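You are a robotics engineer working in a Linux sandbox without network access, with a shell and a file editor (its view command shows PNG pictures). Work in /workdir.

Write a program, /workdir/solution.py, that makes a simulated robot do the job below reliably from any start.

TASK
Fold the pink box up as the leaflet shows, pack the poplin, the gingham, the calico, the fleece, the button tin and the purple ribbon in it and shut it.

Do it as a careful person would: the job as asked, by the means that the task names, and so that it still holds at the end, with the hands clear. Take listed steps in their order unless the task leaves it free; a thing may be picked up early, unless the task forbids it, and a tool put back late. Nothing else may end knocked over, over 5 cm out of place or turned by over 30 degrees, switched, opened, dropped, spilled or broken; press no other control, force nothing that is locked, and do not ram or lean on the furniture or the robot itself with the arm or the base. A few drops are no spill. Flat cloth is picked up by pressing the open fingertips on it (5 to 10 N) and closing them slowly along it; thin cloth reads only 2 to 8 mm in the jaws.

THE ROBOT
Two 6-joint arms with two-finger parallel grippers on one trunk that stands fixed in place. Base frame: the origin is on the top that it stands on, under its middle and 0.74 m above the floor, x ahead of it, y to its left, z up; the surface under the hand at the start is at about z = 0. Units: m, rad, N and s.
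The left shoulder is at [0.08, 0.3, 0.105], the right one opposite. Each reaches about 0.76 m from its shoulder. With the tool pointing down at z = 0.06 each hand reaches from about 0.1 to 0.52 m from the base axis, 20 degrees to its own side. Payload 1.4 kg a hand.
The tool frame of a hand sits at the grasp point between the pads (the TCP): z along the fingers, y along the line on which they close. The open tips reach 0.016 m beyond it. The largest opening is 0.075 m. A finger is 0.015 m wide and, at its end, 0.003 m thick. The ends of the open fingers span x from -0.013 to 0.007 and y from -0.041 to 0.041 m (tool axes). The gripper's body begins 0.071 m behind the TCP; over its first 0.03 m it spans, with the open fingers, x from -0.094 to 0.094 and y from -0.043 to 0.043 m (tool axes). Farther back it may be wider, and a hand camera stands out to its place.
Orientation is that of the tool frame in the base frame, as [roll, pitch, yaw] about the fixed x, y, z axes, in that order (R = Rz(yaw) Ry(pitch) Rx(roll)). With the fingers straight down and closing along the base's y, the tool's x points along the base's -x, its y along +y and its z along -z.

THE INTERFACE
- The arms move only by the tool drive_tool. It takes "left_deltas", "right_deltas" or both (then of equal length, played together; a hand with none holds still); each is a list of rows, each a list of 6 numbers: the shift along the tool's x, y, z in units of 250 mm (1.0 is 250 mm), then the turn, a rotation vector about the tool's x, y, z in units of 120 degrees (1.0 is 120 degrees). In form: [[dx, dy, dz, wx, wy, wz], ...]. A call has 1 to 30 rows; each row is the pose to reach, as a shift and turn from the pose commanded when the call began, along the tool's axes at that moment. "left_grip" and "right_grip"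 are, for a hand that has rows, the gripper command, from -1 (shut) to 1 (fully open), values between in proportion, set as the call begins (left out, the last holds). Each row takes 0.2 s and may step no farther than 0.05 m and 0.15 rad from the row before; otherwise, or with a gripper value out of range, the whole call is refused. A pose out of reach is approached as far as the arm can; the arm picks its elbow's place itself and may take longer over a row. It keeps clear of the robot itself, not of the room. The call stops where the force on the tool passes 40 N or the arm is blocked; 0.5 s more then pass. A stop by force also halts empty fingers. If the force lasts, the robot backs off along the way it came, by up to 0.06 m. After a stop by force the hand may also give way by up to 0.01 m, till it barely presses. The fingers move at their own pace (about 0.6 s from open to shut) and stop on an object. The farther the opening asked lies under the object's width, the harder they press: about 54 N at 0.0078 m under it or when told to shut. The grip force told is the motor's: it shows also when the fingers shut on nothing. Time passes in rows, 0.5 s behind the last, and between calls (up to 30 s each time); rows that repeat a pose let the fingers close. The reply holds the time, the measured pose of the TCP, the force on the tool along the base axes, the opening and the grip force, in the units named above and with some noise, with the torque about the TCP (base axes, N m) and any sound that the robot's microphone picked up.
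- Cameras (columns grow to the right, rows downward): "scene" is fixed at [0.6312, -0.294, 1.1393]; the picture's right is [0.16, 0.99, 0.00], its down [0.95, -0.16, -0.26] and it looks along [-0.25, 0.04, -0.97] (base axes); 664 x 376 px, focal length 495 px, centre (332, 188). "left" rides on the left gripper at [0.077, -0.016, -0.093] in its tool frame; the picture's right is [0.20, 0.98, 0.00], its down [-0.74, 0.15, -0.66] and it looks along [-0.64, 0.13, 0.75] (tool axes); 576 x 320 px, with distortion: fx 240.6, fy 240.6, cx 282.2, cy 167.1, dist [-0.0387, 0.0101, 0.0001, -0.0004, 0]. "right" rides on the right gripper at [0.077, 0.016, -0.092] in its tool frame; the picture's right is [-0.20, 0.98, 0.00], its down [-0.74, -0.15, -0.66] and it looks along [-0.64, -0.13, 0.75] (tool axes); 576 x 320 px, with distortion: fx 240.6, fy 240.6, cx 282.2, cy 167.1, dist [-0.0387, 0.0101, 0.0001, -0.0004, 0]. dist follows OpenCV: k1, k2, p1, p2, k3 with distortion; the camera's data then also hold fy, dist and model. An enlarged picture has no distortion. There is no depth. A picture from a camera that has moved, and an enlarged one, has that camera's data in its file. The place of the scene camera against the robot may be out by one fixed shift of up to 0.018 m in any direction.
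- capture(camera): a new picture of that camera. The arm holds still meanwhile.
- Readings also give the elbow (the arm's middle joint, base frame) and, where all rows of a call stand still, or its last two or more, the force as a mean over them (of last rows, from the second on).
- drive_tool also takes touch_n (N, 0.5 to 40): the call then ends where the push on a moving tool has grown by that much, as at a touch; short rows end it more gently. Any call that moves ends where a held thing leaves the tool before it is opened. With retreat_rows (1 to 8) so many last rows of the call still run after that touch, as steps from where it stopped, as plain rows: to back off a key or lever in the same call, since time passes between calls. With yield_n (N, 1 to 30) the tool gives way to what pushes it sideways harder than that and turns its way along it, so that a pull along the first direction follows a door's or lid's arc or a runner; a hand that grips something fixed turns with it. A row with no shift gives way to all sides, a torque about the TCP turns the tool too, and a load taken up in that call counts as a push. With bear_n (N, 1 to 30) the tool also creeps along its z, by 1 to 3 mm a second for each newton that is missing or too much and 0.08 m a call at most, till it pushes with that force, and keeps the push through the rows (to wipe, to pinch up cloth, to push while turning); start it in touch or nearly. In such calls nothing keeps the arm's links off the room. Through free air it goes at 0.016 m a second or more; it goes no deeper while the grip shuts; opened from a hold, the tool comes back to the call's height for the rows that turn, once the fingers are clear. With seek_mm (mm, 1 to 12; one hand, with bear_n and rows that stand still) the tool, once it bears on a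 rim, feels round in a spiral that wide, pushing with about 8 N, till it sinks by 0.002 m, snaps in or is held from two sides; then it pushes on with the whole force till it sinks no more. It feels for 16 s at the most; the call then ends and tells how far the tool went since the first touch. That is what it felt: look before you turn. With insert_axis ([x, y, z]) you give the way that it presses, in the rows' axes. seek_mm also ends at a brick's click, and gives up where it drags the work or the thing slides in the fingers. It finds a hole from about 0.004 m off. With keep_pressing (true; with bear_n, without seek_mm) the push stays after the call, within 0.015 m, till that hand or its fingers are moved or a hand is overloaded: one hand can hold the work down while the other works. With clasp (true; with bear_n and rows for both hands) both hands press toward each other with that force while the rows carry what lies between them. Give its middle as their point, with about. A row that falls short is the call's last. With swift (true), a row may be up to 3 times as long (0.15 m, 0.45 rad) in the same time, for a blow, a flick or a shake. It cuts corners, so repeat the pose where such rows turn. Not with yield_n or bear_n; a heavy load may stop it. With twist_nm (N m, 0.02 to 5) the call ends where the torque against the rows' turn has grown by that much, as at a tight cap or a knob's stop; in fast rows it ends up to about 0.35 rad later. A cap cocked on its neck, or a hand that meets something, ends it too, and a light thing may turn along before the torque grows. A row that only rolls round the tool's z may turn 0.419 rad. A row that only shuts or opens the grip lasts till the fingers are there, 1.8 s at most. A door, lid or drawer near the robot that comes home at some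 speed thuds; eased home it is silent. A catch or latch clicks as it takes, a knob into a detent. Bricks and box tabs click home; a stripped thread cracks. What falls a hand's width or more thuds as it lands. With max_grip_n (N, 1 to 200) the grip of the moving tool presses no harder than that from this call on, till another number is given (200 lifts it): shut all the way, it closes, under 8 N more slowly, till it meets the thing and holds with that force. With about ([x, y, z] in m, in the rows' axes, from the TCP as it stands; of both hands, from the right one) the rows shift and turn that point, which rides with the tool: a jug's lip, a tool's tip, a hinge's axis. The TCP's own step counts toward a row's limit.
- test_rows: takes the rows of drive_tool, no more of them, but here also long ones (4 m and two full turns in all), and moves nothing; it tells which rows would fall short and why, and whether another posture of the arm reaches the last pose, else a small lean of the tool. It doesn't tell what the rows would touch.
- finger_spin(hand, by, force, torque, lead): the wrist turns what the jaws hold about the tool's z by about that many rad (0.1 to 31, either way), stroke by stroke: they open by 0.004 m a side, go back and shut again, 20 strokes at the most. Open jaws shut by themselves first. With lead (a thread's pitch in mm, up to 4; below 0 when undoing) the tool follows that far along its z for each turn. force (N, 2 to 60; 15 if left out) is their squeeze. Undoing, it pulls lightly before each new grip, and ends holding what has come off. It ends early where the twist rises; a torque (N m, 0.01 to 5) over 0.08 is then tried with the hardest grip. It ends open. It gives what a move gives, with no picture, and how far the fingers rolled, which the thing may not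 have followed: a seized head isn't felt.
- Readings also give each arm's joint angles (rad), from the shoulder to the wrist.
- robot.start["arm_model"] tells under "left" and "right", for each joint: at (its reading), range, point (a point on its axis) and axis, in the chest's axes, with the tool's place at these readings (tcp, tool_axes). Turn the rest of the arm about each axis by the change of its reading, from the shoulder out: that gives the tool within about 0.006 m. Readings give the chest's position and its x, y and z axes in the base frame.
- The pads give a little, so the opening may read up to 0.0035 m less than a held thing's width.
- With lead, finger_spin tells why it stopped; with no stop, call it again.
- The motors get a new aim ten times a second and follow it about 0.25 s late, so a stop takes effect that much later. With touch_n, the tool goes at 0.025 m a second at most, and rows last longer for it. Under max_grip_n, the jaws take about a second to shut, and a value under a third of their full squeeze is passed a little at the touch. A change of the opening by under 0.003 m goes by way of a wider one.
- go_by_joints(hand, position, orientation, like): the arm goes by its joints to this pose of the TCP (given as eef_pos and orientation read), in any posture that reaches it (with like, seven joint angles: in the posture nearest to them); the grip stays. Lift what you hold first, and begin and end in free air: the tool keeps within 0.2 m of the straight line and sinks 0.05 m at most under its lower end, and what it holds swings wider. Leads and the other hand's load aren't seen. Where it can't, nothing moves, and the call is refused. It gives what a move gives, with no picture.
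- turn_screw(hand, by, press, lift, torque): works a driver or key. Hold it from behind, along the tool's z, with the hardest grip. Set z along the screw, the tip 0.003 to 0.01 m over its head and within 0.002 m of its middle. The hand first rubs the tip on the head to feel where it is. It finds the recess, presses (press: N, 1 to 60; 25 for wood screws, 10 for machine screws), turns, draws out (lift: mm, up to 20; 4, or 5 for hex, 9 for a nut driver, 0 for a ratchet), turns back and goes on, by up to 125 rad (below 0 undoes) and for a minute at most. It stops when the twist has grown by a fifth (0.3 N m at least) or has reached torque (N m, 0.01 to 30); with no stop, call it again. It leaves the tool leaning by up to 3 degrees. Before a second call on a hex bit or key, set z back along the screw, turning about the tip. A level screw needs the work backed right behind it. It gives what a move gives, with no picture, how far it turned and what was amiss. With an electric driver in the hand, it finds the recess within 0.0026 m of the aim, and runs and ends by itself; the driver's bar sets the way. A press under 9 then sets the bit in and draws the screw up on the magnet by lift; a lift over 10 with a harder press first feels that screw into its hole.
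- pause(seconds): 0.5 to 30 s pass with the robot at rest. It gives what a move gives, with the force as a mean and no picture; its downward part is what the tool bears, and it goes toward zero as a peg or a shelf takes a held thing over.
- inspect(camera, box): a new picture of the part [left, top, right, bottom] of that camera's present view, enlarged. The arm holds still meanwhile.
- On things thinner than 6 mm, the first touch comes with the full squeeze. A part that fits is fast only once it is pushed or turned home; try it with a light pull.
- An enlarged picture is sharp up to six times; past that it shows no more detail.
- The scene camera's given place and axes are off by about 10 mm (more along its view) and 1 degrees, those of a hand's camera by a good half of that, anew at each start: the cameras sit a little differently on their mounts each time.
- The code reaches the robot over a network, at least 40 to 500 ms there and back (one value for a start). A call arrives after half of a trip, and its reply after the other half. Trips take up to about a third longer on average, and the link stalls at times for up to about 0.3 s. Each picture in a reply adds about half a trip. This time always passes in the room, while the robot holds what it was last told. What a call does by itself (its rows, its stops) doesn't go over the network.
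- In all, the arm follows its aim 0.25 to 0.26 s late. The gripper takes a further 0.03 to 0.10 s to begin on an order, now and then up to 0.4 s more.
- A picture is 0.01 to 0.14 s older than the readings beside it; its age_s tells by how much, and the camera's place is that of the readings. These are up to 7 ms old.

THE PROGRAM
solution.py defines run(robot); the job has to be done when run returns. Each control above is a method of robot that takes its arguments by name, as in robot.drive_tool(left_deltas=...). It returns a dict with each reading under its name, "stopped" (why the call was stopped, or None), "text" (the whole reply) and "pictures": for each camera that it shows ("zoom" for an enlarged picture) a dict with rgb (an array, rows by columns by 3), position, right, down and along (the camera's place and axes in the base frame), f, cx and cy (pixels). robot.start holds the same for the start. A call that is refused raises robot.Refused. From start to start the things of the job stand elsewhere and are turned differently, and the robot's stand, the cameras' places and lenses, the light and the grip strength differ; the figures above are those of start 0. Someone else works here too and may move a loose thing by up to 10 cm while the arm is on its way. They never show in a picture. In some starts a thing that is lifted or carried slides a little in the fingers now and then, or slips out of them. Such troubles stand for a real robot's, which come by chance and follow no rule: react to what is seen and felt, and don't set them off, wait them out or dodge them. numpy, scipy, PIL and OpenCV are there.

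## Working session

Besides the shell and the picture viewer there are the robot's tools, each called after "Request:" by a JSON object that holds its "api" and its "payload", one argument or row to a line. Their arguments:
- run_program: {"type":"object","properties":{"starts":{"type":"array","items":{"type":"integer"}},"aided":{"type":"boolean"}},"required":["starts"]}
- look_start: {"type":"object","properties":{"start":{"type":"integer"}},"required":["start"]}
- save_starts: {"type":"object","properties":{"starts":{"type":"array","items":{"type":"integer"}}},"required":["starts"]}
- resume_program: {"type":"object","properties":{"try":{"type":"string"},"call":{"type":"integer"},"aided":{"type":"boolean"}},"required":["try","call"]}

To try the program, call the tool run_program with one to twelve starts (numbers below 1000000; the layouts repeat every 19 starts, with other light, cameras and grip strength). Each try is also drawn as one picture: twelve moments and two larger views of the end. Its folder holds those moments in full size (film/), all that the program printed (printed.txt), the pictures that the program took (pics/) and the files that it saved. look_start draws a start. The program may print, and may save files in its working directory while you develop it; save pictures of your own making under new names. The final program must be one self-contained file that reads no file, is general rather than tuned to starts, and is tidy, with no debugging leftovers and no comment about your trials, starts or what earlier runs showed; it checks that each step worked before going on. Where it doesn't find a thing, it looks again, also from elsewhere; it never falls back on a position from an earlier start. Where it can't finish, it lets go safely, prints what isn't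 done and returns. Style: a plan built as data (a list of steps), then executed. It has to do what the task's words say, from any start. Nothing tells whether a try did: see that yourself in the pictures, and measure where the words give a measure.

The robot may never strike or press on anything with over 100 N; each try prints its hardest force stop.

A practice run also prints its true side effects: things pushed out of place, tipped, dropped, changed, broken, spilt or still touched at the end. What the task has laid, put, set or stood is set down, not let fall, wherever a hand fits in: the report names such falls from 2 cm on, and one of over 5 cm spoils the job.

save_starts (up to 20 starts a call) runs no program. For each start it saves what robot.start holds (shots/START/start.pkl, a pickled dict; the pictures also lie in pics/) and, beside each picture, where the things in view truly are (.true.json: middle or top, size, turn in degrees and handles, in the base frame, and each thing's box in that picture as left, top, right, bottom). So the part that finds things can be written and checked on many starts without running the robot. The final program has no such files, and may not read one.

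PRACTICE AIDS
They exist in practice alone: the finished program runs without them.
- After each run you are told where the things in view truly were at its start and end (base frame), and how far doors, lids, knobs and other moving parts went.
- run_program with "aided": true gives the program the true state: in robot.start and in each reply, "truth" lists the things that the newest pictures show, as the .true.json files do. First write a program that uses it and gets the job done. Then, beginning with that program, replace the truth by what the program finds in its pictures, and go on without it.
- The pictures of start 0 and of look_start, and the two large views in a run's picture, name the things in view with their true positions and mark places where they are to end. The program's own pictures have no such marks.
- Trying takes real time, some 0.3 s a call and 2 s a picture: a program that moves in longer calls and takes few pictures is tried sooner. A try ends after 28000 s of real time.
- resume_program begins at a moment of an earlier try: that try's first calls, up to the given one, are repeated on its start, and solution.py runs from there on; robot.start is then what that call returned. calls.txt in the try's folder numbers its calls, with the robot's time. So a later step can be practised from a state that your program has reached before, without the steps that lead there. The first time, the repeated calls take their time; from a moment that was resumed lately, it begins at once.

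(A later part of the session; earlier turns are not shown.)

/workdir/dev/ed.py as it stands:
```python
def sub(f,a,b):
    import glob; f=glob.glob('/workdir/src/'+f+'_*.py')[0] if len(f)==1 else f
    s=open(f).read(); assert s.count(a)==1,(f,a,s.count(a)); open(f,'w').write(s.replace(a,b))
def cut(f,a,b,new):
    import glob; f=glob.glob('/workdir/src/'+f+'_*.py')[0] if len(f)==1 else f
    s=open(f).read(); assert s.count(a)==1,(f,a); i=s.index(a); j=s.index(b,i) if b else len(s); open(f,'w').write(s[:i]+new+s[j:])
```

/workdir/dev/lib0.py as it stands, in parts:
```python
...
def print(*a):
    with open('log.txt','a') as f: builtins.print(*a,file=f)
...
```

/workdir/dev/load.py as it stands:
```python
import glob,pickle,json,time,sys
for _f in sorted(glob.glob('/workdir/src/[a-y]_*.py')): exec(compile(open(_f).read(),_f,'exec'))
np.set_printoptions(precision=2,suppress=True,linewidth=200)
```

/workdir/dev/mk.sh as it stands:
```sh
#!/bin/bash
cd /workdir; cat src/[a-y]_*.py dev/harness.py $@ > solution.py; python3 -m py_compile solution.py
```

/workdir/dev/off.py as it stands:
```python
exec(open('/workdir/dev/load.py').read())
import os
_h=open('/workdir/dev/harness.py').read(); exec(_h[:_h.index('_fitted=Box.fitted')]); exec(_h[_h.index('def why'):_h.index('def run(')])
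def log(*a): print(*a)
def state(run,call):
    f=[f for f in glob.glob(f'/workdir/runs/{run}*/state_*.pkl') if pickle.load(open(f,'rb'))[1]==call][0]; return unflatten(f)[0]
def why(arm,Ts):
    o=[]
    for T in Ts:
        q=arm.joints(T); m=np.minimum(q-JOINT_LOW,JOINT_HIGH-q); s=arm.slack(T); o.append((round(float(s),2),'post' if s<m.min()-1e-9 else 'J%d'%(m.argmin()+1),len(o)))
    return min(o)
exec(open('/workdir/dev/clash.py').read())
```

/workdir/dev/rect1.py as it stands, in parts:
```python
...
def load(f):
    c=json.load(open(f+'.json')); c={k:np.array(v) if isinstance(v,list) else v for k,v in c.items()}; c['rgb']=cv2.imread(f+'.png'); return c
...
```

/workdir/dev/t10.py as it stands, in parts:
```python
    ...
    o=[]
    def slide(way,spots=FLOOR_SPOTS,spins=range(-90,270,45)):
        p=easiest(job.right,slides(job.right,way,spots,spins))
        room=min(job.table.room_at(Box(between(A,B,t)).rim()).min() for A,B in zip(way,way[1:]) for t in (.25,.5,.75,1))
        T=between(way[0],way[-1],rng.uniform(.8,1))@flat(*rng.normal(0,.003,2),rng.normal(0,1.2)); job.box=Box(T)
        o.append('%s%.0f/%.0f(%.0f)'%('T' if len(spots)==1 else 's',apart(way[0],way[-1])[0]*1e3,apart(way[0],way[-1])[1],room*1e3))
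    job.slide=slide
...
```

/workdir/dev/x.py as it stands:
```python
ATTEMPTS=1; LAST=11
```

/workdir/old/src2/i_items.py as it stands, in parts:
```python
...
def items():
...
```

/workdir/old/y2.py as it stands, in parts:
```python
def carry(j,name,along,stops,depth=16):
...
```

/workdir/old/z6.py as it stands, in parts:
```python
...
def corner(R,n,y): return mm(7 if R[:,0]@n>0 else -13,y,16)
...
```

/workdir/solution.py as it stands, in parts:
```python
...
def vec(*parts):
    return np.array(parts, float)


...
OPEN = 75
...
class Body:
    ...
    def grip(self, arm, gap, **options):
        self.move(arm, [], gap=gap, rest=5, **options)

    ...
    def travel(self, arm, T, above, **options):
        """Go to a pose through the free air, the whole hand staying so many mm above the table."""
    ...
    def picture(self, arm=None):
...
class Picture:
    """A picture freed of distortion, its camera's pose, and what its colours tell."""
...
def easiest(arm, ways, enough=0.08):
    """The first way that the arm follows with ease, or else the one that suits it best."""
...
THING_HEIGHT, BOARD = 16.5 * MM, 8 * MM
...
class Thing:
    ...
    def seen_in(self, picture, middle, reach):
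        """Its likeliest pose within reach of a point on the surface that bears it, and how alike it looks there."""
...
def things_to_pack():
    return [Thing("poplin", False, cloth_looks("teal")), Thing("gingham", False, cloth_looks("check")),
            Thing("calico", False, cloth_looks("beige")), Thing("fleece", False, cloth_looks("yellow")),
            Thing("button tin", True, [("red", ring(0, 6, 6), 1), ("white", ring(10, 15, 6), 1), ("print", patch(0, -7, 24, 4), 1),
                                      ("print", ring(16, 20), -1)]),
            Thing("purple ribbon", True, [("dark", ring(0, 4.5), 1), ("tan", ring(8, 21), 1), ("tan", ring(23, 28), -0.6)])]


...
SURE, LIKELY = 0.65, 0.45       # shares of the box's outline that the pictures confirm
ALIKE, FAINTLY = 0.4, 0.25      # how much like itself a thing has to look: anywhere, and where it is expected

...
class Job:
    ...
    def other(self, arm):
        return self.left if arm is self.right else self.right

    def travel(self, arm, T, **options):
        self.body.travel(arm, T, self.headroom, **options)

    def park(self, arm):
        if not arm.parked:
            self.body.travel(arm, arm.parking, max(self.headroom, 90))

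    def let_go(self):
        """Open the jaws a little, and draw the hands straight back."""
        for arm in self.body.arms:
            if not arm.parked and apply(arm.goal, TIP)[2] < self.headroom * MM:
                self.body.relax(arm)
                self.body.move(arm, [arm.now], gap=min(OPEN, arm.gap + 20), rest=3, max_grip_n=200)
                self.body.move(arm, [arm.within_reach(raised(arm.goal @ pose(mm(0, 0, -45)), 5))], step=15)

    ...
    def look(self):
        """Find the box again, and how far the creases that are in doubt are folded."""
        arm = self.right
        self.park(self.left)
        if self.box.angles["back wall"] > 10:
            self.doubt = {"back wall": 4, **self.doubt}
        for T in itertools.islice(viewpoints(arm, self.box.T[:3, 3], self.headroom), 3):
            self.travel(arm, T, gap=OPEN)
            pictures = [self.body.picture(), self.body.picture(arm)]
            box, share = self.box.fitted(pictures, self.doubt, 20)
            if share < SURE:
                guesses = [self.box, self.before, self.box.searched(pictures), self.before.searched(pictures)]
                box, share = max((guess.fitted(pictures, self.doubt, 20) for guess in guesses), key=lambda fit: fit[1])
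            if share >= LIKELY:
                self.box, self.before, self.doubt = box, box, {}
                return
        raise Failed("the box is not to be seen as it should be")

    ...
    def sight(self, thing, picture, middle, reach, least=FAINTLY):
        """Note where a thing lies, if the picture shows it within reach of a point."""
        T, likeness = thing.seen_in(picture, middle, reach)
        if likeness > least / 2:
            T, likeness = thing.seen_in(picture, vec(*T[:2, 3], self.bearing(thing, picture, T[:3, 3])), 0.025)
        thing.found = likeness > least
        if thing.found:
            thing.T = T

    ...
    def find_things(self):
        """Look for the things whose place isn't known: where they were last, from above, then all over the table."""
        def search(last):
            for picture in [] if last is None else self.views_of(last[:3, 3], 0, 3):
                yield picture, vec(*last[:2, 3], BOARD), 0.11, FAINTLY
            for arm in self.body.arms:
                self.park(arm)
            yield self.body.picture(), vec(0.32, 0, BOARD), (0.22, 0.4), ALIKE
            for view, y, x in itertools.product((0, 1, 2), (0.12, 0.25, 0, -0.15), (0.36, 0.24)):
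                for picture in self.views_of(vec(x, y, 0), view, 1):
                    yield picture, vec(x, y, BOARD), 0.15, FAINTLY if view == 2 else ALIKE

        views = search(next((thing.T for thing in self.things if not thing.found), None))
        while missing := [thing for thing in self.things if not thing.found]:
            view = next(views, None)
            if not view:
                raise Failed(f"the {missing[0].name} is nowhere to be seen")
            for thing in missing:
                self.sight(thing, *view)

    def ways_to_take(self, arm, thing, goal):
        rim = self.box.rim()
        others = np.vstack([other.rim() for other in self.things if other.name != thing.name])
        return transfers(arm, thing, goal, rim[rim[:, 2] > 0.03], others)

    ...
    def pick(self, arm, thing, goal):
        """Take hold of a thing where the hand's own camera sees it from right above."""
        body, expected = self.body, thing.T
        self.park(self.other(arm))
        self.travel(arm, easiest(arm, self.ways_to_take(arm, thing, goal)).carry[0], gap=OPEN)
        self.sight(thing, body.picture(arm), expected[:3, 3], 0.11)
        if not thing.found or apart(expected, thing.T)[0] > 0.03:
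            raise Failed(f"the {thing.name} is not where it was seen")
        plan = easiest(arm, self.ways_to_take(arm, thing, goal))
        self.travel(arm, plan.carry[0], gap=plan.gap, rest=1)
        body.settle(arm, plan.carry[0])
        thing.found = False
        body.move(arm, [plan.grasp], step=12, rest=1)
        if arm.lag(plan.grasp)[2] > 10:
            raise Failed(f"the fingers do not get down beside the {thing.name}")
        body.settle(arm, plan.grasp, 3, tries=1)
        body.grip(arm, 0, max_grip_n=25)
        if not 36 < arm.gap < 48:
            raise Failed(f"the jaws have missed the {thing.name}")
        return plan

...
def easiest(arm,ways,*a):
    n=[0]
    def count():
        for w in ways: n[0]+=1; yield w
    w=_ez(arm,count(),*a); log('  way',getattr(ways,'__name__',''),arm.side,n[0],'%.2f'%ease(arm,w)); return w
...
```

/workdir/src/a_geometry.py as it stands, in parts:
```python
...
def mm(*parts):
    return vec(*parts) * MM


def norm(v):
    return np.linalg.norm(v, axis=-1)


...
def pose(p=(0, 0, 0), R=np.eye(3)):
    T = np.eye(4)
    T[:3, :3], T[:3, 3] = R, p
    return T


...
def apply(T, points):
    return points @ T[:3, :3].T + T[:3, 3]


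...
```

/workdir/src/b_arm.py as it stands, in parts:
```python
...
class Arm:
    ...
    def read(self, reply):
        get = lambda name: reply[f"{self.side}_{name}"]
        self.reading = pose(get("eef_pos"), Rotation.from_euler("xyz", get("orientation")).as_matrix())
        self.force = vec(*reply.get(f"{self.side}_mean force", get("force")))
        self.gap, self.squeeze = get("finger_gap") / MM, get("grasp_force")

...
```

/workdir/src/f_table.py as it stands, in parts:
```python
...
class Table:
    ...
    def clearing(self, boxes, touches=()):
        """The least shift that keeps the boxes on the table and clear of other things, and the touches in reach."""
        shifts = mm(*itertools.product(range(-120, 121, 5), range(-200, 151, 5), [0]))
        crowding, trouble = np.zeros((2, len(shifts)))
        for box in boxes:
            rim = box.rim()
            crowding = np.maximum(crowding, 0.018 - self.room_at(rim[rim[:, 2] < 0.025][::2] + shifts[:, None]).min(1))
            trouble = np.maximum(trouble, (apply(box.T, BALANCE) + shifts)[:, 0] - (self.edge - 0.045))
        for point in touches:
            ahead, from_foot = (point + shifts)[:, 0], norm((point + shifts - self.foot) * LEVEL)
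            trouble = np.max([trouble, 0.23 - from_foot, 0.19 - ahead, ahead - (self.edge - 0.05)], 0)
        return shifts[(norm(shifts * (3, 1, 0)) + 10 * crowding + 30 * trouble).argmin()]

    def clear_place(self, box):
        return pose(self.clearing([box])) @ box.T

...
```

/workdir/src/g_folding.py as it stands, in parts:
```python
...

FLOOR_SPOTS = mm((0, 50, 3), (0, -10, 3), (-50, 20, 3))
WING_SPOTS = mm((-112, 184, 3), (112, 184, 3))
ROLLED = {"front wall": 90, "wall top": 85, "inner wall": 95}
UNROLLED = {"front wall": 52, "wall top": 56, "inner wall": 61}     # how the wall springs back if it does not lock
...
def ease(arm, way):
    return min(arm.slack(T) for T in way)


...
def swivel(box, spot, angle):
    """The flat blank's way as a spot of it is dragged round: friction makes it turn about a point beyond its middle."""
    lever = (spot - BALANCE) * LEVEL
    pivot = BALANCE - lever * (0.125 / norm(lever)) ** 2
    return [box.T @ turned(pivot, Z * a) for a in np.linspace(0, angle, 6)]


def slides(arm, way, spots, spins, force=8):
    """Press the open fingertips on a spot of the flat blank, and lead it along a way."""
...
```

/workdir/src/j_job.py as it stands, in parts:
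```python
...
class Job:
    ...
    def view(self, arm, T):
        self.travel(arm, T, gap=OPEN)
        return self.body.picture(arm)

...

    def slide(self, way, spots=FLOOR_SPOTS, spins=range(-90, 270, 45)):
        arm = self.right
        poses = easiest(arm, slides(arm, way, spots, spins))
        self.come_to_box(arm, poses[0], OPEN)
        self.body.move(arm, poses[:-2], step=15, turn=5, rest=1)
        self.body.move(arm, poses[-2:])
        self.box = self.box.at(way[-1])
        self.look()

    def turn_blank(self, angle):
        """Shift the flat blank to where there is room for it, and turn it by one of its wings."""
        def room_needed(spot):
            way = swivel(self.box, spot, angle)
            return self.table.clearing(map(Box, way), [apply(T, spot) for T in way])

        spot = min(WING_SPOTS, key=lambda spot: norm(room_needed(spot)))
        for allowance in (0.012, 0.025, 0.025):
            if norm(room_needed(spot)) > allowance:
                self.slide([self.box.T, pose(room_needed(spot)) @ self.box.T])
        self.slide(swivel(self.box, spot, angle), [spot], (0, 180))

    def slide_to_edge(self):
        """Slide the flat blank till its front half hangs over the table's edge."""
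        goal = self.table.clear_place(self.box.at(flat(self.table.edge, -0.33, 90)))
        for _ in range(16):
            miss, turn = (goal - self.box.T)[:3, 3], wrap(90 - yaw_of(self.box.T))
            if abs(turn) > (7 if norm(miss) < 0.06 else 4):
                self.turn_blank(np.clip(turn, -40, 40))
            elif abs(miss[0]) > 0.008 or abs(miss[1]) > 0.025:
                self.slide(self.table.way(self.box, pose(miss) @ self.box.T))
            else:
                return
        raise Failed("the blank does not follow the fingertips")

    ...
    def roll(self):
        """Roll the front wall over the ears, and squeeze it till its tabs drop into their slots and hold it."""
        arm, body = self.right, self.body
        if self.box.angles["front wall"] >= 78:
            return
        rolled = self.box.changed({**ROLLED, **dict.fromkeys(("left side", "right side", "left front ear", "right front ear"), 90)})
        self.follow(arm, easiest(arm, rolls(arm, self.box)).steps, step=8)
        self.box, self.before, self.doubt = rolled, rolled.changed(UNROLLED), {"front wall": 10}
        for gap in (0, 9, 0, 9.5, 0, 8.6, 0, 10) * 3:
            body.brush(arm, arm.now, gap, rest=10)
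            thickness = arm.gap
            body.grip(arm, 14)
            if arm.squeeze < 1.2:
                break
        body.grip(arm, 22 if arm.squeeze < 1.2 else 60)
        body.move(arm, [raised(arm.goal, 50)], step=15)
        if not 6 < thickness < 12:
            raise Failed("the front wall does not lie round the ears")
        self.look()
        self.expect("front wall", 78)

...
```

```bash
cd /workdir && python3 - <<'E'
exec(open('dev/ed.py').read())
sub('f','''        """The least shift that keeps the boxes on the table and clear of other things, and the touches in reach."""''','''        """The least shift, and its cost, that keeps the boxes on the table and clear of things, and the touches in reach."""''')
sub('f','''        return shifts[(norm(shifts * (3, 1, 0)) + 10 * crowding + 30 * trouble).argmin()]
''','''        cost = norm(shifts * (3, 1, 0)) + 10 * crowding + 30 * trouble
        return pose(shifts[cost.argmin()]), cost.min()
''')
sub('f','return pose(self.clearing([box])) @ box.T','return self.clearing([box])[0] @ box.T')
sub('g','''FLOOR_SPOTS = mm((0, 50, 3), (0, -10, 3), (-50, 20, 3))
WING_SPOTS = mm((-112, 184, 3), (112, 184, 3))
''','''MIDDLE_SPOTS, ANY_SPIN = mm((0, 50, 3), (0, -10, 3), (-50, 20, 3)), range(-90, 270, 45)
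CORNER_SPOTS, LENGTHWISE = mm((-112, 184, 3), (112, 184, 3), (-118, -55, 3), (118, -55, 3)), (0, 180)
''')
sub('j','def slide(self, way, spots=FLOOR_SPOTS, spins=range(-90, 270, 45)):','def slide(self, way, spots=MIDDLE_SPOTS, spins=ANY_SPIN):')
cut('j','    def turn_blank','    def slide_to_edge','''    def turn_blank(self, angle):
        """Shift the flat blank to where there is room for it, and turn it by a corner."""
        def option(spot):
            way = swivel(self.box, spot, angle)
            shift, cost = self.table.clearing(map(Box, way), [apply(T, spot) for T in way])
            ways = slides(self.right, [shift @ T for T in way], [spot], LENGTHWISE)
            return cost + 5 * max(0, 0.15 - max(ease(self.right, poses) for poses in ways)), shift, spot

        for allowance in (0.012, 0.025, 0.025, np.inf):
            _, shift, spot = min(map(option, CORNER_SPOTS), key=lambda entry: entry[0])
            if norm(shift[:3, 3]) < allowance:
                return self.slide(swivel(self.box, spot, angle), [spot], LENGTHWISE)
            self.slide([self.box.T, shift @ self.box.T])

''')
sub('dev/t10.py','spots=FLOOR_SPOTS','spots=MIDDLE_SPOTS')
sub('dev/t10.py',"'T' if len(spots)==1","'T%d:'%norm(CORNER_SPOTS-spots[0]).argmin() if len(spots)==1")
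E
python3 dev/t10.py 1 > /tmp/a.txt & python3 dev/t10.py 2 > /tmp/b.txt; wait; cat /tmp/a.txt; grep 'FAIL\|(-' /tmp/b.txt
```

```text
51 13 E[341 -282 -156.0] 0.498 s174/0(97) T1:41/40(49) s76/0(62) T3:94/40(63) T1:41/40(65) T0:13/12(74) s117/0(72)
50 12 E[339 -315 82.0] 0.538 s18/0(11) T2:19/8(13) s185/0(21) s18/0(94)
49 11 E[309 -274 98.0] 0.530 T2:19/8(22) s233/0(35) s10/0(117)
48 10 E[366 -376 -162.0] 0.534 s72/0(87) T3:94/40(94) s56/0(108) T1:41/40(48) s14/0(47) T0:36/35(14) s124/0(19) s15/0(112)
47 9 E[248 -356 170.0] 0.482 s209/0(9) s30/0(40) T3:94/40(27) s18/0(42) T1:41/40(39) T0:5/5(60) s218/0(66)
45 7 E[284 -307 -158.0] 0.478 s70/0(24) T2:94/40(31) s135/0(42) T3:94/40(36) s96/0(19) T3:94/40(25) s114/0(61) s14/0(117)
42 4 E[262 -223 82.0] 0.482 T2:19/8(47) s242/0(55)
41 3 E[267 -262 94.0] 0.486 s230/0(38)
39 1 E[286 -249 82.0] 0.482 T2:19/8(15) s206/0(21) s9/0(102)
38 0 E[359 -297 180.0] 0.490 s171/0(72) T3:94/40(87) s27/0(97) T1:41/40(84) T0:24/23(71) T0:5/4(71) s96/0(71)
27 8 E[259 -324 -156.0] 0.490 s30/0(32) T2:94/40(30) s152/0(53) T3:94/40(63) s90/0(20) T3:94/40(36) s76/0(70) T1:11/11(86) s144/0(96)
6 6 E[220 -175 174.0] 0.494 T2:94/40(6) s15/0(12) T3:94/40(22) T2:25/11(49) s166/0(57) s34/0(130)
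2 2 E[329 -266 -150.0] 0.534 s53/0(24) T0:41/40(21) s41/0(22) T2:94/40(18) T3:94/40(24) T2:27/11(52) s143/0(54) s9/0(160)
15 15 E[314 -300 84.0] 0.538 T2:14/6(16) s221/0(30) s26/0(92)
11 11 E[316 -270 98.0] 0.538 T2:19/8(21) s238/0(24) s28/0(137)
9 9 E[246 -360 172.0] 0.474 s209/0(10) T3:94/40(24) s25/0(39) T1:41/40(40) T0:12/12(44) s219/0(46) s29/0(67)
8 8 E[256 -326 -158.0] 0.486 s30/0(35) T2:94/40(40) s153/0(51) T3:94/40(63) s135/0(73) s25/0(76) T0:37/36(29) s119/0(32)
17 17 E[287 -282 76.0] 0.490 T2:33/14(25) s196/0(26) s26/0(93)
12 12 E[337 -309 82.0] 0.534 s14/0(12) T2:19/8(16) s181/0(27) s10/0(96)
0 0 E[365 -297 180.0] 0.498 s34/0(67) T3:94/40(25) s30/0(26) T0:41/40(24) s82/0(44) T0:26/25(17) s94/0(24) s11/0(104)
```

```bash
cd /workdir && python3 - <<'E'
exec(open('dev/ed.py').read())
sub('j','''        thing.found = likeness > least
''','''        on_cloth = any(other.found and not other.round and norm((other.T - T)[:2, 3]) < 0.036 for other in self.things)
        thing.found = likeness > least * (1.35 if thing.round and on_cloth else 1)
''')
sub('j','ALIKE, FAINTLY = 0.4, 0.25 ','ALIKE, FAINTLY = 0.33, 0.25')
sub('j','''            self.travel(arm, T, gap=OPEN)
            yield self.body.picture(arm)
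''','''            yield self.view(arm, T)
''')
sub('j','''            for arm in self.body.arms:
                self.park(arm)
            yield self.body.picture(), vec(0.32, 0, BOARD), (0.22, 0.4), ALIKE
''','')
sub('j','where they were last, from above, then all over the table.','where they were last, then all over the table.')
sub('j','(0.12, 0.25, 0, -0.15), (0.36, 0.24)','(0.1, 0.23, -0.03, -0.17), (0.36, 0.24)')
sub('j','''        self.travel(arm, easiest(arm, self.ways_to_take(arm, thing, goal)).carry[0], gap=OPEN)
        self.sight(thing, body.picture(arm), expected[:3, 3], 0.11)
''','''        picture = self.view(arm, easiest(arm, self.ways_to_take(arm, thing, goal)).carry[0])
        self.sight(thing, picture, expected[:3, 3], 0.11)
''')
sub('j','''        body.grip(arm, 22 if arm.squeeze < 1.2 else 60)
''','''        body.grip(arm, 22 if arm.squeeze < 1.2 else OPEN)
''')
E
echo "" > dev/x.py; dev/mk.sh dev/x.py; python3 -m pyflakes solution.py 2>&1 | head
cat > dev/t11.py <<'E'
# false positives of things in hand pictures
exec(open('/workdir/dev/load.py').read()); cv2.setNumThreads(1)
for d in sorted(glob.glob('/workdir/shots/*'),key=lambda d:int(d.split('/')[-1])):
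    st=pickle.load(open(d+'/start.pkl','rb')); t={x['name']:x for x in json.load(open(f'{d}/pics/000_scene.true.json'))['things']}
    for c in ('left','right'):
        p=Picture(st['pictures'][c])
        for it in things_to_pack():
            if it.name not in t: continue
            T,s=it.seen_in(p,vec(.45,.25 if c=='left' else -.25,.008),.15)
            e=norm(T[:2,3]-t[it.name]['centre'][:2])
            if e>.045 and s>.17: print(d[15:],c,it.name,'%.2f'%s,T[:2,3],min((round(norm(T[:2,3]-x['centre'][:2]),3),n) for n,x in t.items() if 'centre' in x),flush=True)
E
nohup python3 dev/t11.py > /tmp/t11.txt 2>&1 &
```

```text
python3.13: No module named pyflakes
```

Request:
{"api": "run_program", "payload": {
  "starts": [38,39,41,42,43,45,47,49,51,92,52,54],
  "aided": true
}}

```text
start 38: the program ran to its end; ended at 1469 s after 789 calls; force stops 1, the hardest at 40 N; side effects: none; picture: runs/095_start38/film.png
truly, at the start (base frame, m): pink box middle [0.357, -0.29, 0.002], turned -179.0 degrees; poplin middle [0.311, 0.153, 0.016], turned -5.0 degrees; pink box inside top [0.357, -0.292, 0.003], turned -179.0 degrees; gingham middle [0.421, 0.137, 0.016], turned -10.0 degrees; calico middle [0.3, 0.076, 0.016], turned -11.0 degrees; fleece middle [0.411, 0.06, 0.016], turned -6.0 degrees; button tin middle [0.296, -0.003, 0.017], turned -8.0 degrees; purple ribbon middle [0.395, -0.016, 0.017], turned -8.0 degrees; pink box left side middle [0.479, -0.289, 0.002], turned to 0.0 degrees (shut 90.0, open 0.0); pink box back wall middle [0.358, -0.382, 0.002], turned to -0.0 degrees (shut 90.0, open 0.0); pink box front wall middle [0.356, -0.199, 0.002], turned to -0.0 degrees (shut 90.0, open 0.0); pink box left back ear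 middle [0.479, -0.379, 0.002], turned to 0.0 degrees (shut 90.0, open 0.0); pink box left front ear middle [0.477, -0.197, 0.002], turned to 0.0 degrees (shut 90.0, open 0.0); pink box wall top middle [0.356, -0.176, 0.002], turned to -0.0 degrees (shut 90.0, open 0.0); pink box inner wall middle [0.356, -0.154, 0.002], turned to 0.0 degrees (shut 90.0, open 0.0); pink box right side middle [0.236, -0.292, 0.002], turned to 0.0 degrees (shut 90.0, open 0.0)
truly, at the end (base frame, m): pink box middle [0.309, -0.172, 0.002], turned -93.0 degrees; poplin middle [0.318, -0.113, 0.011], turned -1.0 degrees; pink box inside top [0.311, -0.172, 0.003], turned -93.0 degrees; gingham middle [0.32, -0.113, 0.027], turned -4.0 degrees; calico middle [0.314, -0.172, 0.011], turned 175.0 degrees; fleece middle [0.317, -0.169, 0.027], turned 0.0 degrees; button tin middle [0.289, -0.238, 0.012], turned 26.0 degrees; purple ribbon middle [0.341, -0.231, 0.012], turned -36.0 degrees; pink box right lid wing middle [0.307, -0.27, 0.024], turned to 87.0 degrees (shut 90.0, open 0.0); pink box right side middle [0.304, -0.274, 0.021], turned to 89.1 degrees (shut 90.0, open 0.0); pink box lid middle [0.314, -0.172, 0.039], turned to 91.1 degrees (shut 90.0, open 0.0); pink box wall top middle [0.241, -0.168, 0.041], turned to 88.5 degrees (shut 90.0, open 0.0); pink box right back ear middle [0.373, -0.255, 0.021], turned to 90.0 degrees (shut 90.0, open 0.0); pink box lid flap middle [0.248, -0.169, 0.021], turned to 89.3 degrees (shut 90.0, open 0.0); pink box inner wall middle [0.245, -0.169, 0.022], turned to 90.4 degrees (shut 90.0, open 0.0); pink box front wall middle [0.238, -0.168, 0.021], turned to 89.2 degrees (shut 90.0, open 0.0)
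truly, parts that move: pink box left side turns from 90 (shut) to 0 (open) degrees: 0 at the start, 0 to 149 on the way, 89.1 at the end; pink box back wall turns from 90 (shut) to 0 (open) degrees: -0 at the start, -1.1 to 77.6 on the way, 34.1 at the end; pink box front wall turns from 90 (shut) to 0 (open) degrees: -0 at the start, -0.1 to 89.9 on the way, 89.2 at the end; pink box left back ear turns from 90 (shut) to 0 (open) degrees: 0 at the start, -32.8 to 150.7 on the way, 90 at the end; pink box left front ear turns from 90 (shut) to 0 (open) degrees: 0 at the start, -32.1 to 151.8 on the way, 89.5 at the end; pink box wall top turns from 90 (shut) to 0 (open) degrees: -0 at the start, -0 to 98.4 on the way, 88.5 at the end; pink box inner wall turns from 90 (shut) to 0 (open) degrees: 0 at the start, 0 to 108.4 on the way, 90.4 at the end; pink box right side turns from 90 (shut) to 0 (open) degrees: 0 at the start, 0 to 148.2 on the way, 89.1 at the end

start 39: the program ran to its end; ended at 1585 s after 783 calls; force stops 0; side effects: none; picture: runs/095_start39/film.png
truly, at the start (base frame, m): pink box middle [0.29, -0.253, 0.002], turned 83.0 degrees; poplin middle [0.37, 0.06, 0.016], turned -116.0 degrees; pink box inside top [0.288, -0.253, 0.003], turned 83.0 degrees; gingham middle [0.314, -0.037, 0.016], turned -121.0 degrees; calico middle [0.302, 0.099, 0.016], turned -122.0 degrees; fleece middle [0.246, 0.001, 0.016], turned -117.0 degrees; button tin middle [0.231, 0.132, 0.017], turned -119.0 degrees; purple ribbon middle [0.182, 0.044, 0.017], turned -119.0 degrees; pink box wall top middle [0.403, -0.267, 0.002], turned to -0.0 degrees (shut 90.0, open 0.0); pink box front wall middle [0.38, -0.264, 0.002],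 turned to -0.0 degrees (shut 90.0, open 0.0); pink box inner wall middle [0.425, -0.269, 0.002], turned to 0.0 degrees (shut 90.0, open 0.0); pink box left front ear middle [0.367, -0.384, 0.002], turned to 0.0 degrees (shut 90.0, open 0.0); pink box left side middle [0.275, -0.373, 0.002], turned to 0.0 degrees (shut 90.0, open 0.0); pink box right front ear middle [0.396, -0.144, 0.002], turned to 0.0 degrees (shut 90.0, open 0.0); pink box right side middle [0.304, -0.133, 0.002], turned to 0.0 degrees (shut 90.0, open 0.0); pink box back wall middle [0.199, -0.242, 0.002], turned to -0.0 degrees (shut 90.0, open 0.0)
truly, at the end (base frame, m): pink box middle [0.315, -0.214, 0.002], turned -93.0 degrees; poplin middle [0.326, -0.273, 0.011], turned -179.0 degrees; pink box inside top [0.317, -0.214, 0.003], turned -93.0 degrees; gingham middle [0.322, -0.272, 0.027], turned 176.0 degrees; calico middle [0.329, -0.214, 0.011], turned 176.0 degrees; fleece middle [0.323, -0.213, 0.027], turned -180.0 degrees; button tin middle [0.293, -0.153, 0.012], turned -158.0 degrees; purple ribbon middle [0.353, -0.155, 0.012], turned -96.0 degrees; pink box right front ear middle [0.242, -0.287, 0.021], turned to 89.5 degrees (shut 90.0, open 0.0); pink box right lid wing middle [0.312, -0.311, 0.024], turned to 87.0 degrees (shut 90.0, open 0.0); pink box right side middle [0.309, -0.315, 0.021], turned to 89.1 degrees (shut 90.0, open 0.0); pink box wall top middle [0.247, -0.21, 0.041], turned to 86.8 degrees (shut 90.0, open 0.0); pink box lid middle [0.32, -0.214, 0.039], turned to 90.9 degrees (shut 90.0, open 0.0); pink box lid flap middle [0.254, -0.21, 0.022], turned to 89.5 degrees (shut 90.0, open 0.0); pink box inner wall middle [0.25, -0.21, 0.022], turned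 to 92.1 degrees (shut 90.0, open 0.0); pink box front wall middle [0.243, -0.209, 0.021], turned to 89.2 degrees (shut 90.0, open 0.0)
truly, parts that move: pink box wall top turns from 90 (shut) to 0 (open) degrees: -0 at the start, -0 to 98.6 on the way, 86.8 at the end; pink box front wall turns from 90 (shut) to 0 (open) degrees: -0 at the start, -0.4 to 90.8 on the way, 89.2 at the end; pink box inner wall turns from 90 (shut) to 0 (open) degrees: 0 at the start, 0 to 107.7 on the way, 92.1 at the end; pink box left front ear turns from 90 (shut) to 0 (open) degrees: 0 at the start, -29.1 to 151.4 on the way, 89.5 at the end; pink box left side turns from 90 (shut) to 0 (open) degrees: 0 at the start, 0 to 148.3 on the way, 89.1 at the end; pink box right front ear turns from 90 (shut) to 0 (open) degrees: 0 at the start, -34.1 to 149.5 on the way, 89.5 at the end; pink box right side turns from 90 (shut) to 0 (open) degrees: 0 at the start, 0 to 149.5 on the way, 89.1 at the end; pink box back wall turns from 90 (shut) to 0 (open) degrees: -0 at the start, -1.2 to 90.6 on the way, 90.6 at the end

start 41: the program ran to its end; ended at 944 s after 424 calls; force stops 0; side effects: none; picture: runs/095_start41/film.png
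truly, at the start (base frame, m): pink box middle [0.267, -0.255, 0.002], turned 95.0 degrees; poplin middle [0.402, 0.007, 0.016], turned -163.0 degrees; pink box inside top [0.265, -0.255, 0.003], turned 95.0 degrees; gingham middle [0.294, -0.019, 0.016], turned -168.0 degrees; calico middle [0.383, 0.083, 0.016], turned -169.0 degrees; fleece middle [0.274, 0.056, 0.016], turned -164.0 degrees; button tin middle [0.358, 0.157, 0.017], turned -166.0 degrees; purple ribbon middle [0.261, 0.132, 0.017], turned -166.0 degrees; pink box inner wall middle [0.403, -0.243, 0.002], turned to 0.0 degrees (shut 90.0, open 0.0); pink box wall top middle [0.381, -0.245, 0.002], turned to -0.0 degrees (shut 90.0, open 0.0); pink box front wall middle [0.358, -0.247, 0.002], turned to -0.0 degrees (shut 90.0, open 0.0); pink box left front ear middle [0.369, -0.368, 0.002], turned to 0.0 degrees (shut 90.0, open 0.0); pink box left side middle [0.277, -0.376, 0.002], turned to 0.0 degrees (shut 90.0, open 0.0); pink box right front ear middle [0.349, -0.127, 0.002], turned to 0.0 degrees (shut 90.0, open 0.0); pink box right side middle [0.256, -0.134, 0.002], turned to 0.0 degrees (shut 90.0, open 0.0); pink box back wall middle [0.176, -0.263, 0.002], turned to -0.0 degrees (shut 90.0, open 0.0)
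truly, at the end (base frame, m): pink box middle [0.352, -0.399, 0.002], turned -176.0 degrees; poplin middle [0.402, 0.007, 0.016], turned -163.0 degrees; pink box inside top [0.352, -0.4, 0.003], turned -176.0 degrees; gingham middle [0.294, -0.019, 0.016], turned -168.0 degrees; calico middle [0.383, 0.083, 0.016], turned -169.0 degrees; fleece middle [0.274, 0.056, 0.016], turned -164.0 degrees; button tin middle [0.358, 0.157, 0.017], turned -166.0 degrees; purple ribbon middle [0.261, 0.132, 0.017], turned -166.0 degrees; pink box inner wall middle [0.347, -0.325, 0.042], turned to 61.2 degrees (shut 90.0, open 0.0); pink box wall top middle [0.345, -0.305, 0.036], turned to 57.2 degrees (shut 90.0, open 0.0); pink box front wall middle [0.346, -0.315, 0.017], turned to 52.5 degrees (shut 90.0, open 0.0); pink box left front ear middle [0.425, -0.324, 0.021], turned to 88.5 degrees (shut 90.0, open 0.0); pink box right front ear middle [0.269, -0.336, 0.022], turned to 88.2 degrees (shut 90.0, open 0.0); pink box left side middle [0.454, -0.391, 0.021], turned to 88.8 degrees (shut 90.0, open 0.0); pink box right side middle [0.25, -0.406, 0.021], turned to 88.5 degrees (shut 90.0, open 0.0); pink box back wall middle [0.359, -0.49, 0.002], turned to -0.0 degrees (shut 90.0, open 0.0)
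truly, parts that move: pink box inner wall turns from 90 (shut) to 0 (open) degrees: 0 at the start, 0 to 107.8 on the way, 61.2 at the end; pink box wall top turns from 90 (shut) to 0 (open) degrees: -0 at the start, -0 to 98.5 on the way, 57.2 at the end; pink box front wall turns from 90 (shut) to 0 (open) degrees: -0 at the start, -3.5 to 90.7 on the way, 52.5 at the end; pink box left front ear turns from 90 (shut) to 0 (open) degrees: 0 at the start, -28.5 to 151.5 on the way, 88.5 at the end; pink box left side turns from 90 (shut) to 0 (open) degrees: 0 at the start, 0 to 148.2 on the way, 88.8 at the end; pink box right front ear turns from 90 (shut) to 0 (open) degrees: 0 at the start, -27.8 to 150.2 on the way, 88.2 at the end; pink box right side turns from 90 (shut) to 0 (open) degrees: 0 at the start, 0 to 147.7 on the way, 88.5 at the end; pink box back wall turns from 90 (shut) to 0 (open) degrees: -0 at the start, -1.2 to 1.5 on the way, -0 at the end

start 42: the program ran to its end; ended at 1544 s after 752 calls; force stops 0; side effects: none; picture: runs/095_start42/film.png
truly, at the start (base frame, m): pink box middle [0.268, -0.232, 0.002], turned 81.0 degrees; poplin middle [0.231, 0.073, 0.016], turned 84.0 degrees; pink box inside top [0.267, -0.232, 0.003], turned 81.0 degrees; gingham middle [0.249, 0.183, 0.016], turned 79.0 degrees; calico middle [0.308, 0.061, 0.016], turned 78.0 degrees; fleece middle [0.326, 0.171, 0.016], turned 83.0 degrees; button tin middle [0.386, 0.054, 0.017], turned 81.0 degrees; purple ribbon middle [0.401, 0.153, 0.017], turned 81.0 degrees; pink box inner wall middle [0.403, -0.254, 0.002], turned to 0.0 degrees (shut 90.0, open 0.0); pink box wall top middle [0.381, -0.25, 0.002], turned to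 -0.0 degrees (shut 90.0, open 0.0); pink box front wall middle [0.358, -0.247, 0.002], turned to -0.0 degrees (shut 90.0, open 0.0); pink box left front ear middle [0.341, -0.366, 0.002], turned to 0.0 degrees (shut 90.0, open 0.0); pink box left side middle [0.249, -0.352, 0.002], turned to 0.0 degrees (shut 90.0, open 0.0); pink box right front ear middle [0.378, -0.127, 0.002], turned to 0.0 degrees (shut 90.0, open 0.0); goods board middle [0.317, 0.116, 0.004], turned 81.0 degrees; pink box right side middle [0.287, -0.113, 0.002], turned to 0.0 degrees (shut 90.0, open 0.0)
truly, at the end (base frame, m): pink box middle [0.315, -0.183, 0.002], turned -94.0 degrees; poplin middle [0.231, 0.073, 0.016], turned 84.0 degrees; pink box inside top [0.317, -0.183, 0.003], turned -94.0 degrees; gingham middle [0.249, 0.183, 0.016], turned 79.0 degrees; calico middle [0.308, 0.061, 0.016], turned 78.0 degrees; fleece middle [0.326, 0.171, 0.016], turned 83.0 degrees; purple ribbon middle [0.401, 0.153, 0.017], turned 81.0 degrees; pink box left lid wing middle [0.485, -0.083, 0.058], turned to 0.5 degrees (shut 90.0, open 0.0); pink box left back ear middle [0.394, -0.108, 0.021], turned to 76.3 degrees (shut 90.0, open 0.0); pink box lid middle [0.475, -0.194, 0.056], turned to 18.4 degrees (shut 90.0, open 0.0); pink box lid flap middle [0.518, -0.197, 0.11], turned to 86.7 degrees (shut 90.0, open 0.0); pink box left side middle [0.322, -0.081, 0.021], turned to 88.3 degrees (shut 90.0, open 0.0); pink box back wall middle [0.405, -0.189, 0.008], turned to 19.9 degrees (shut 90.0, open 0.0); pink box right back ear middle [0.378, -0.267, 0.021], turned to 87.8 degrees (shut 90.0, open 0.0); goods board middle [0.317, 0.116, 0.004], turned 81.0 degrees; pink box right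 lid wing middle [0.463, -0.301, 0.066], turned to 46.4 degrees (shut 90.0, open 0.0)
truly, parts that move: pink box inner wall turns from 90 (shut) to 0 (open) degrees: 0 at the start, 0 to 108.7 on the way, 96.6 at the end; pink box wall top turns from 90 (shut) to 0 (open) degrees: -0 at the start, -0 to 98.5 on the way, 82.3 at the end; pink box front wall turns from 90 (shut) to 0 (open) degrees: -0 at the start, -0.4 to 90.7 on the way, 89.3 at the end; pink box left front ear turns from 90 (shut) to 0 (open) degrees: 0 at the start, -31.6 to 150.5 on the way, 89.5 at the end; pink box left side turns from 90 (shut) to 0 (open) degrees: 0 at the start, 0 to 148.9 on the way, 88.3 at the end; pink box right front ear turns from 90 (shut) to 0 (open) degrees: 0 at the start, -27.8 to 149.9 on the way, 89.5 at the end; pink box right side turns from 90 (shut) to 0 (open) degrees: 0 at the start, 0 to 147.7 on the way, 88.4 at the end; pink box back wall turns from 90 (shut) to 0 (open) degrees: -0 at the start, -1.4 to 51.4 on the way, 19.9 at the end

start 43: the program ran to its end; ended at 937 s after 451 calls; force stops 0; side effects: none; picture: runs/095_start43/film.png
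truly, at the start (base frame, m): pink box middle [0.337, -0.27, 0.002], turned 71.0 degrees; poplin middle [0.226, 0.141, 0.016], turned 5.0 degrees; pink box inside top [0.335, -0.269, 0.003], turned 71.0 degrees; gingham middle [0.338, 0.144, 0.016], turned 0.0 degrees; calico middle [0.229, 0.063, 0.016], turned -1.0 degrees; fleece middle [0.341, 0.066, 0.016], turned 4.0 degrees; button tin middle [0.238, -0.015, 0.017], turned 2.0 degrees; purple ribbon middle [0.338, -0.011, 0.017], turned 2.0 degrees; pink box front wall middle [0.423, -0.3, 0.002], turned to -0.0 degrees (shut 90.0, open 0.0); pink box wall top middle [0.445, -0.307, 0.002], turned to -0.0 degrees (shut 90.0, open 0.0); pink box inner wall middle [0.466, -0.314, 0.002], turned to 0.0 degrees (shut 90.0, open 0.0); pink box left front ear middle [0.385, -0.414, 0.002], turned to 0.0 degrees (shut 90.0, open 0.0); pink box right front ear middle [0.464, -0.186, 0.002], turned to 0.0 degrees (shut 90.0, open 0.0); pink box left side middle [0.298, -0.385, 0.002], turned to 0.0 degrees (shut 90.0, open 0.0); pink box right side middle [0.376, -0.155, 0.002], turned to 0.0 degrees (shut 90.0, open 0.0); pink box back wall middle [0.251, -0.24, 0.002], turned to -0.0 degrees (shut 90.0, open 0.0)
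truly, at the end (base frame, m): pink box middle [0.366, -0.404, 0.002], turned -175.0 degrees; poplin middle [0.226, 0.141, 0.016], turned 5.0 degrees; pink box inside top [0.366, -0.406, 0.003], turned -175.0 degrees; gingham middle [0.338, 0.144, 0.016], turned 0.0 degrees; calico middle [0.229, 0.063, 0.016], turned -1.0 degrees; fleece middle [0.341, 0.066, 0.016], turned 4.0 degrees; button tin middle [0.238, -0.015, 0.017], turned 2.0 degrees; purple ribbon middle [0.338, -0.011, 0.017], turned 2.0 degrees; pink box inner wall middle [0.359, -0.33, 0.042], turned to 61.3 degrees (shut 90.0, open 0.0); pink box wall top middle [0.357, -0.31, 0.036], turned to 57.1 degrees (shut 90.0, open 0.0); pink box front wall middle [0.358, -0.321, 0.017], turned to 52.5 degrees (shut 90.0, open 0.0); pink box left front ear middle [0.437, -0.327, 0.022], turned to 85.9 degrees (shut 90.0, open 0.0); pink box left side middle [0.467, -0.395, 0.021], turned to 88.7 degrees (shut 90.0, open 0.0); pink box right side middle [0.264, -0.413, 0.021], turned to 89.1 degrees (shut 90.0, open 0.0); pink box back wall middle [0.373, -0.495, 0.002], turned to -0.0 degrees (shut 90.0, open 0.0); pink box left back ear middle [0.481, -0.484, 0.021], turned to -15.1 degrees (shut 90.0, open 0.0)
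truly, parts that move: pink box front wall turns from 90 (shut) to 0 (open) degrees: -0 at the start, -0 to 91 on the way, 52.5 at the end; pink box wall top turns from 90 (shut) to 0 (open) degrees: -0 at the start, -0 to 98.6 on the way, 57.1 at the end; pink box inner wall turns from 90 (shut) to 0 (open) degrees: 0 at the start, 0 to 109.1 on the way, 61.3 at the end; pink box left front ear turns from 90 (shut) to 0 (open) degrees: 0 at the start, -30.5 to 134.7 on the way, 85.9 at the end; pink box right front ear turns from 90 (shut) to 0 (open) degrees: 0 at the start, -31.1 to 150.2 on the way, 88.5 at the end; pink box left side turns from 90 (shut) to 0 (open) degrees: 0 at the start, 0 to 148.6 on the way, 88.7 at the end; pink box right side turns from 90 (shut) to 0 (open) degrees: 0 at the start, 0 to 148.8 on the way, 89.1 at the end; pink box back wall turns from 90 (shut) to 0 (open) degrees: -0 at the start, -1.2 to 1.8 on the way, -0 at the end

start 45: the program ran to its end; ended at 1025 s after 545 calls; force stops 0; side effects: none; picture: runs/095_start45/film.png
truly, at the start (base frame, m): pink box middle [0.293, -0.303, 0.002], turned -157.0 degrees; poplin middle [0.285, 0.23, 0.016], turned -27.0 degrees; pink box inside top [0.293, -0.304, 0.003], turned -157.0 degrees; gingham middle [0.382, 0.173, 0.016], turned -32.0 degrees; calico middle [0.246, 0.162, 0.016], turned -33.0 degrees; fleece middle [0.343, 0.106, 0.016], turned -28.0 degrees; button tin middle [0.213, 0.091, 0.017], turned -30.0 degrees; purple ribbon middle [0.299, 0.042, 0.017], turned -30.0 degrees; pink box left side middle [0.405, -0.256, 0.002], turned to 0.0 degrees (shut 90.0, open 0.0); pink box left back ear middle [0.439, -0.339, 0.002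], turned to 0.0 degrees (shut 90.0, open 0.0); pink box back wall middle [0.328, -0.387, 0.002], turned to -0.0 degrees (shut 90.0, open 0.0); pink box left front ear middle [0.369, -0.171, 0.002], turned to 0.0 degrees (shut 90.0, open 0.0); pink box left lid wing middle [0.465, -0.425, 0.002], turned to 0.0 degrees (shut 90.0, open 0.0); pink box front wall middle [0.258, -0.218, 0.002], turned to -0.0 degrees (shut 90.0, open 0.0); pink box lid middle [0.361, -0.466, 0.002], turned to 0.0 degrees (shut 90.0, open 0.0); pink box wall top middle [0.249, -0.197, 0.002], turned to -0.0 degrees (shut 90.0, open 0.0)
truly, at the end (base frame, m): pink box middle [0.362, -0.386, 0.002], turned -174.0 degrees; poplin middle [0.285, 0.23, 0.016], turned -27.0 degrees; pink box inside top [0.362, -0.388, 0.003], turned -174.0 degrees; gingham middle [0.382, 0.173, 0.016], turned -32.0 degrees; calico middle [0.246, 0.162, 0.016], turned -33.0 degrees; fleece middle [0.343, 0.106, 0.016], turned -28.0 degrees; button tin middle [0.213, 0.091, 0.017], turned -30.0 degrees; purple ribbon middle [0.299, 0.042, 0.017], turned -30.0 degrees; pink box inner wall middle [0.353, -0.31, 0.042], turned to 61.5 degrees (shut 90.0, open 0.0); pink box wall top middle [0.351, -0.29, 0.034], turned to 57.1 degrees (shut 90.0, open 0.0); pink box front wall middle [0.353, -0.302, 0.016], turned to 48.8 degrees (shut 90.0, open 0.0); pink box left front ear middle [0.431, -0.308, 0.021], turned to 85.4 degrees (shut 90.0, open 0.0); pink box right front ear middle [0.277, -0.325, 0.021], turned to 86.9 degrees (shut 90.0, open 0.0); pink box left side middle [0.463, -0.375, 0.021], turned to 88.7 degrees (shut 90.0, open 0.0); pink box right side middle [0.26, -0.397, 0.021], turned to 89.0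 degrees (shut 90.0, open 0.0); pink box back wall middle [0.371, -0.477, 0.002], turned to -0.2 degrees (shut 90.0, open 0.0)
truly, parts that move: pink box left side turns from 90 (shut) to 0 (open) degrees: 0 at the start, -0.1 to 148.7 on the way, 88.7 at the end; pink box left back ear turns from 90 (shut) to 0 (open) degrees: 0 at the start, -31.6 to 0.4 on the way, -15.3 at the end; pink box back wall turns from 90 (shut) to 0 (open) degrees: -0 at the start, -1.1 to 1.7 on the way, -0.2 at the end; pink box left front ear turns from 90 (shut) to 0 (open) degrees: 0 at the start, -30.9 to 137.5 on the way, 85.4 at the end; pink box left lid wing turns from 90 (shut) to 0 (open) degrees: 0 at the start, 0 to 0.4 on the way, 0.4 at the end; pink box front wall turns from 90 (shut) to 0 (open) degrees: -0 at the start, -0.4 to 90.5 on the way, 48.8 at the end; pink box lid turns from 90 (shut) to 0 (open) degrees: 0 at the start, -0.1 to 0 on the way, -0 at the end; pink box wall top turns from 90 (shut) to 0 (open) degrees: -0 at the start, -0 to 98.3 on the way, 57.1 at the end

start 47: the program ran to its end; ended at 2301 s after 1044 calls; force stops 0; side effects: none; picture: runs/095_start47/film.png
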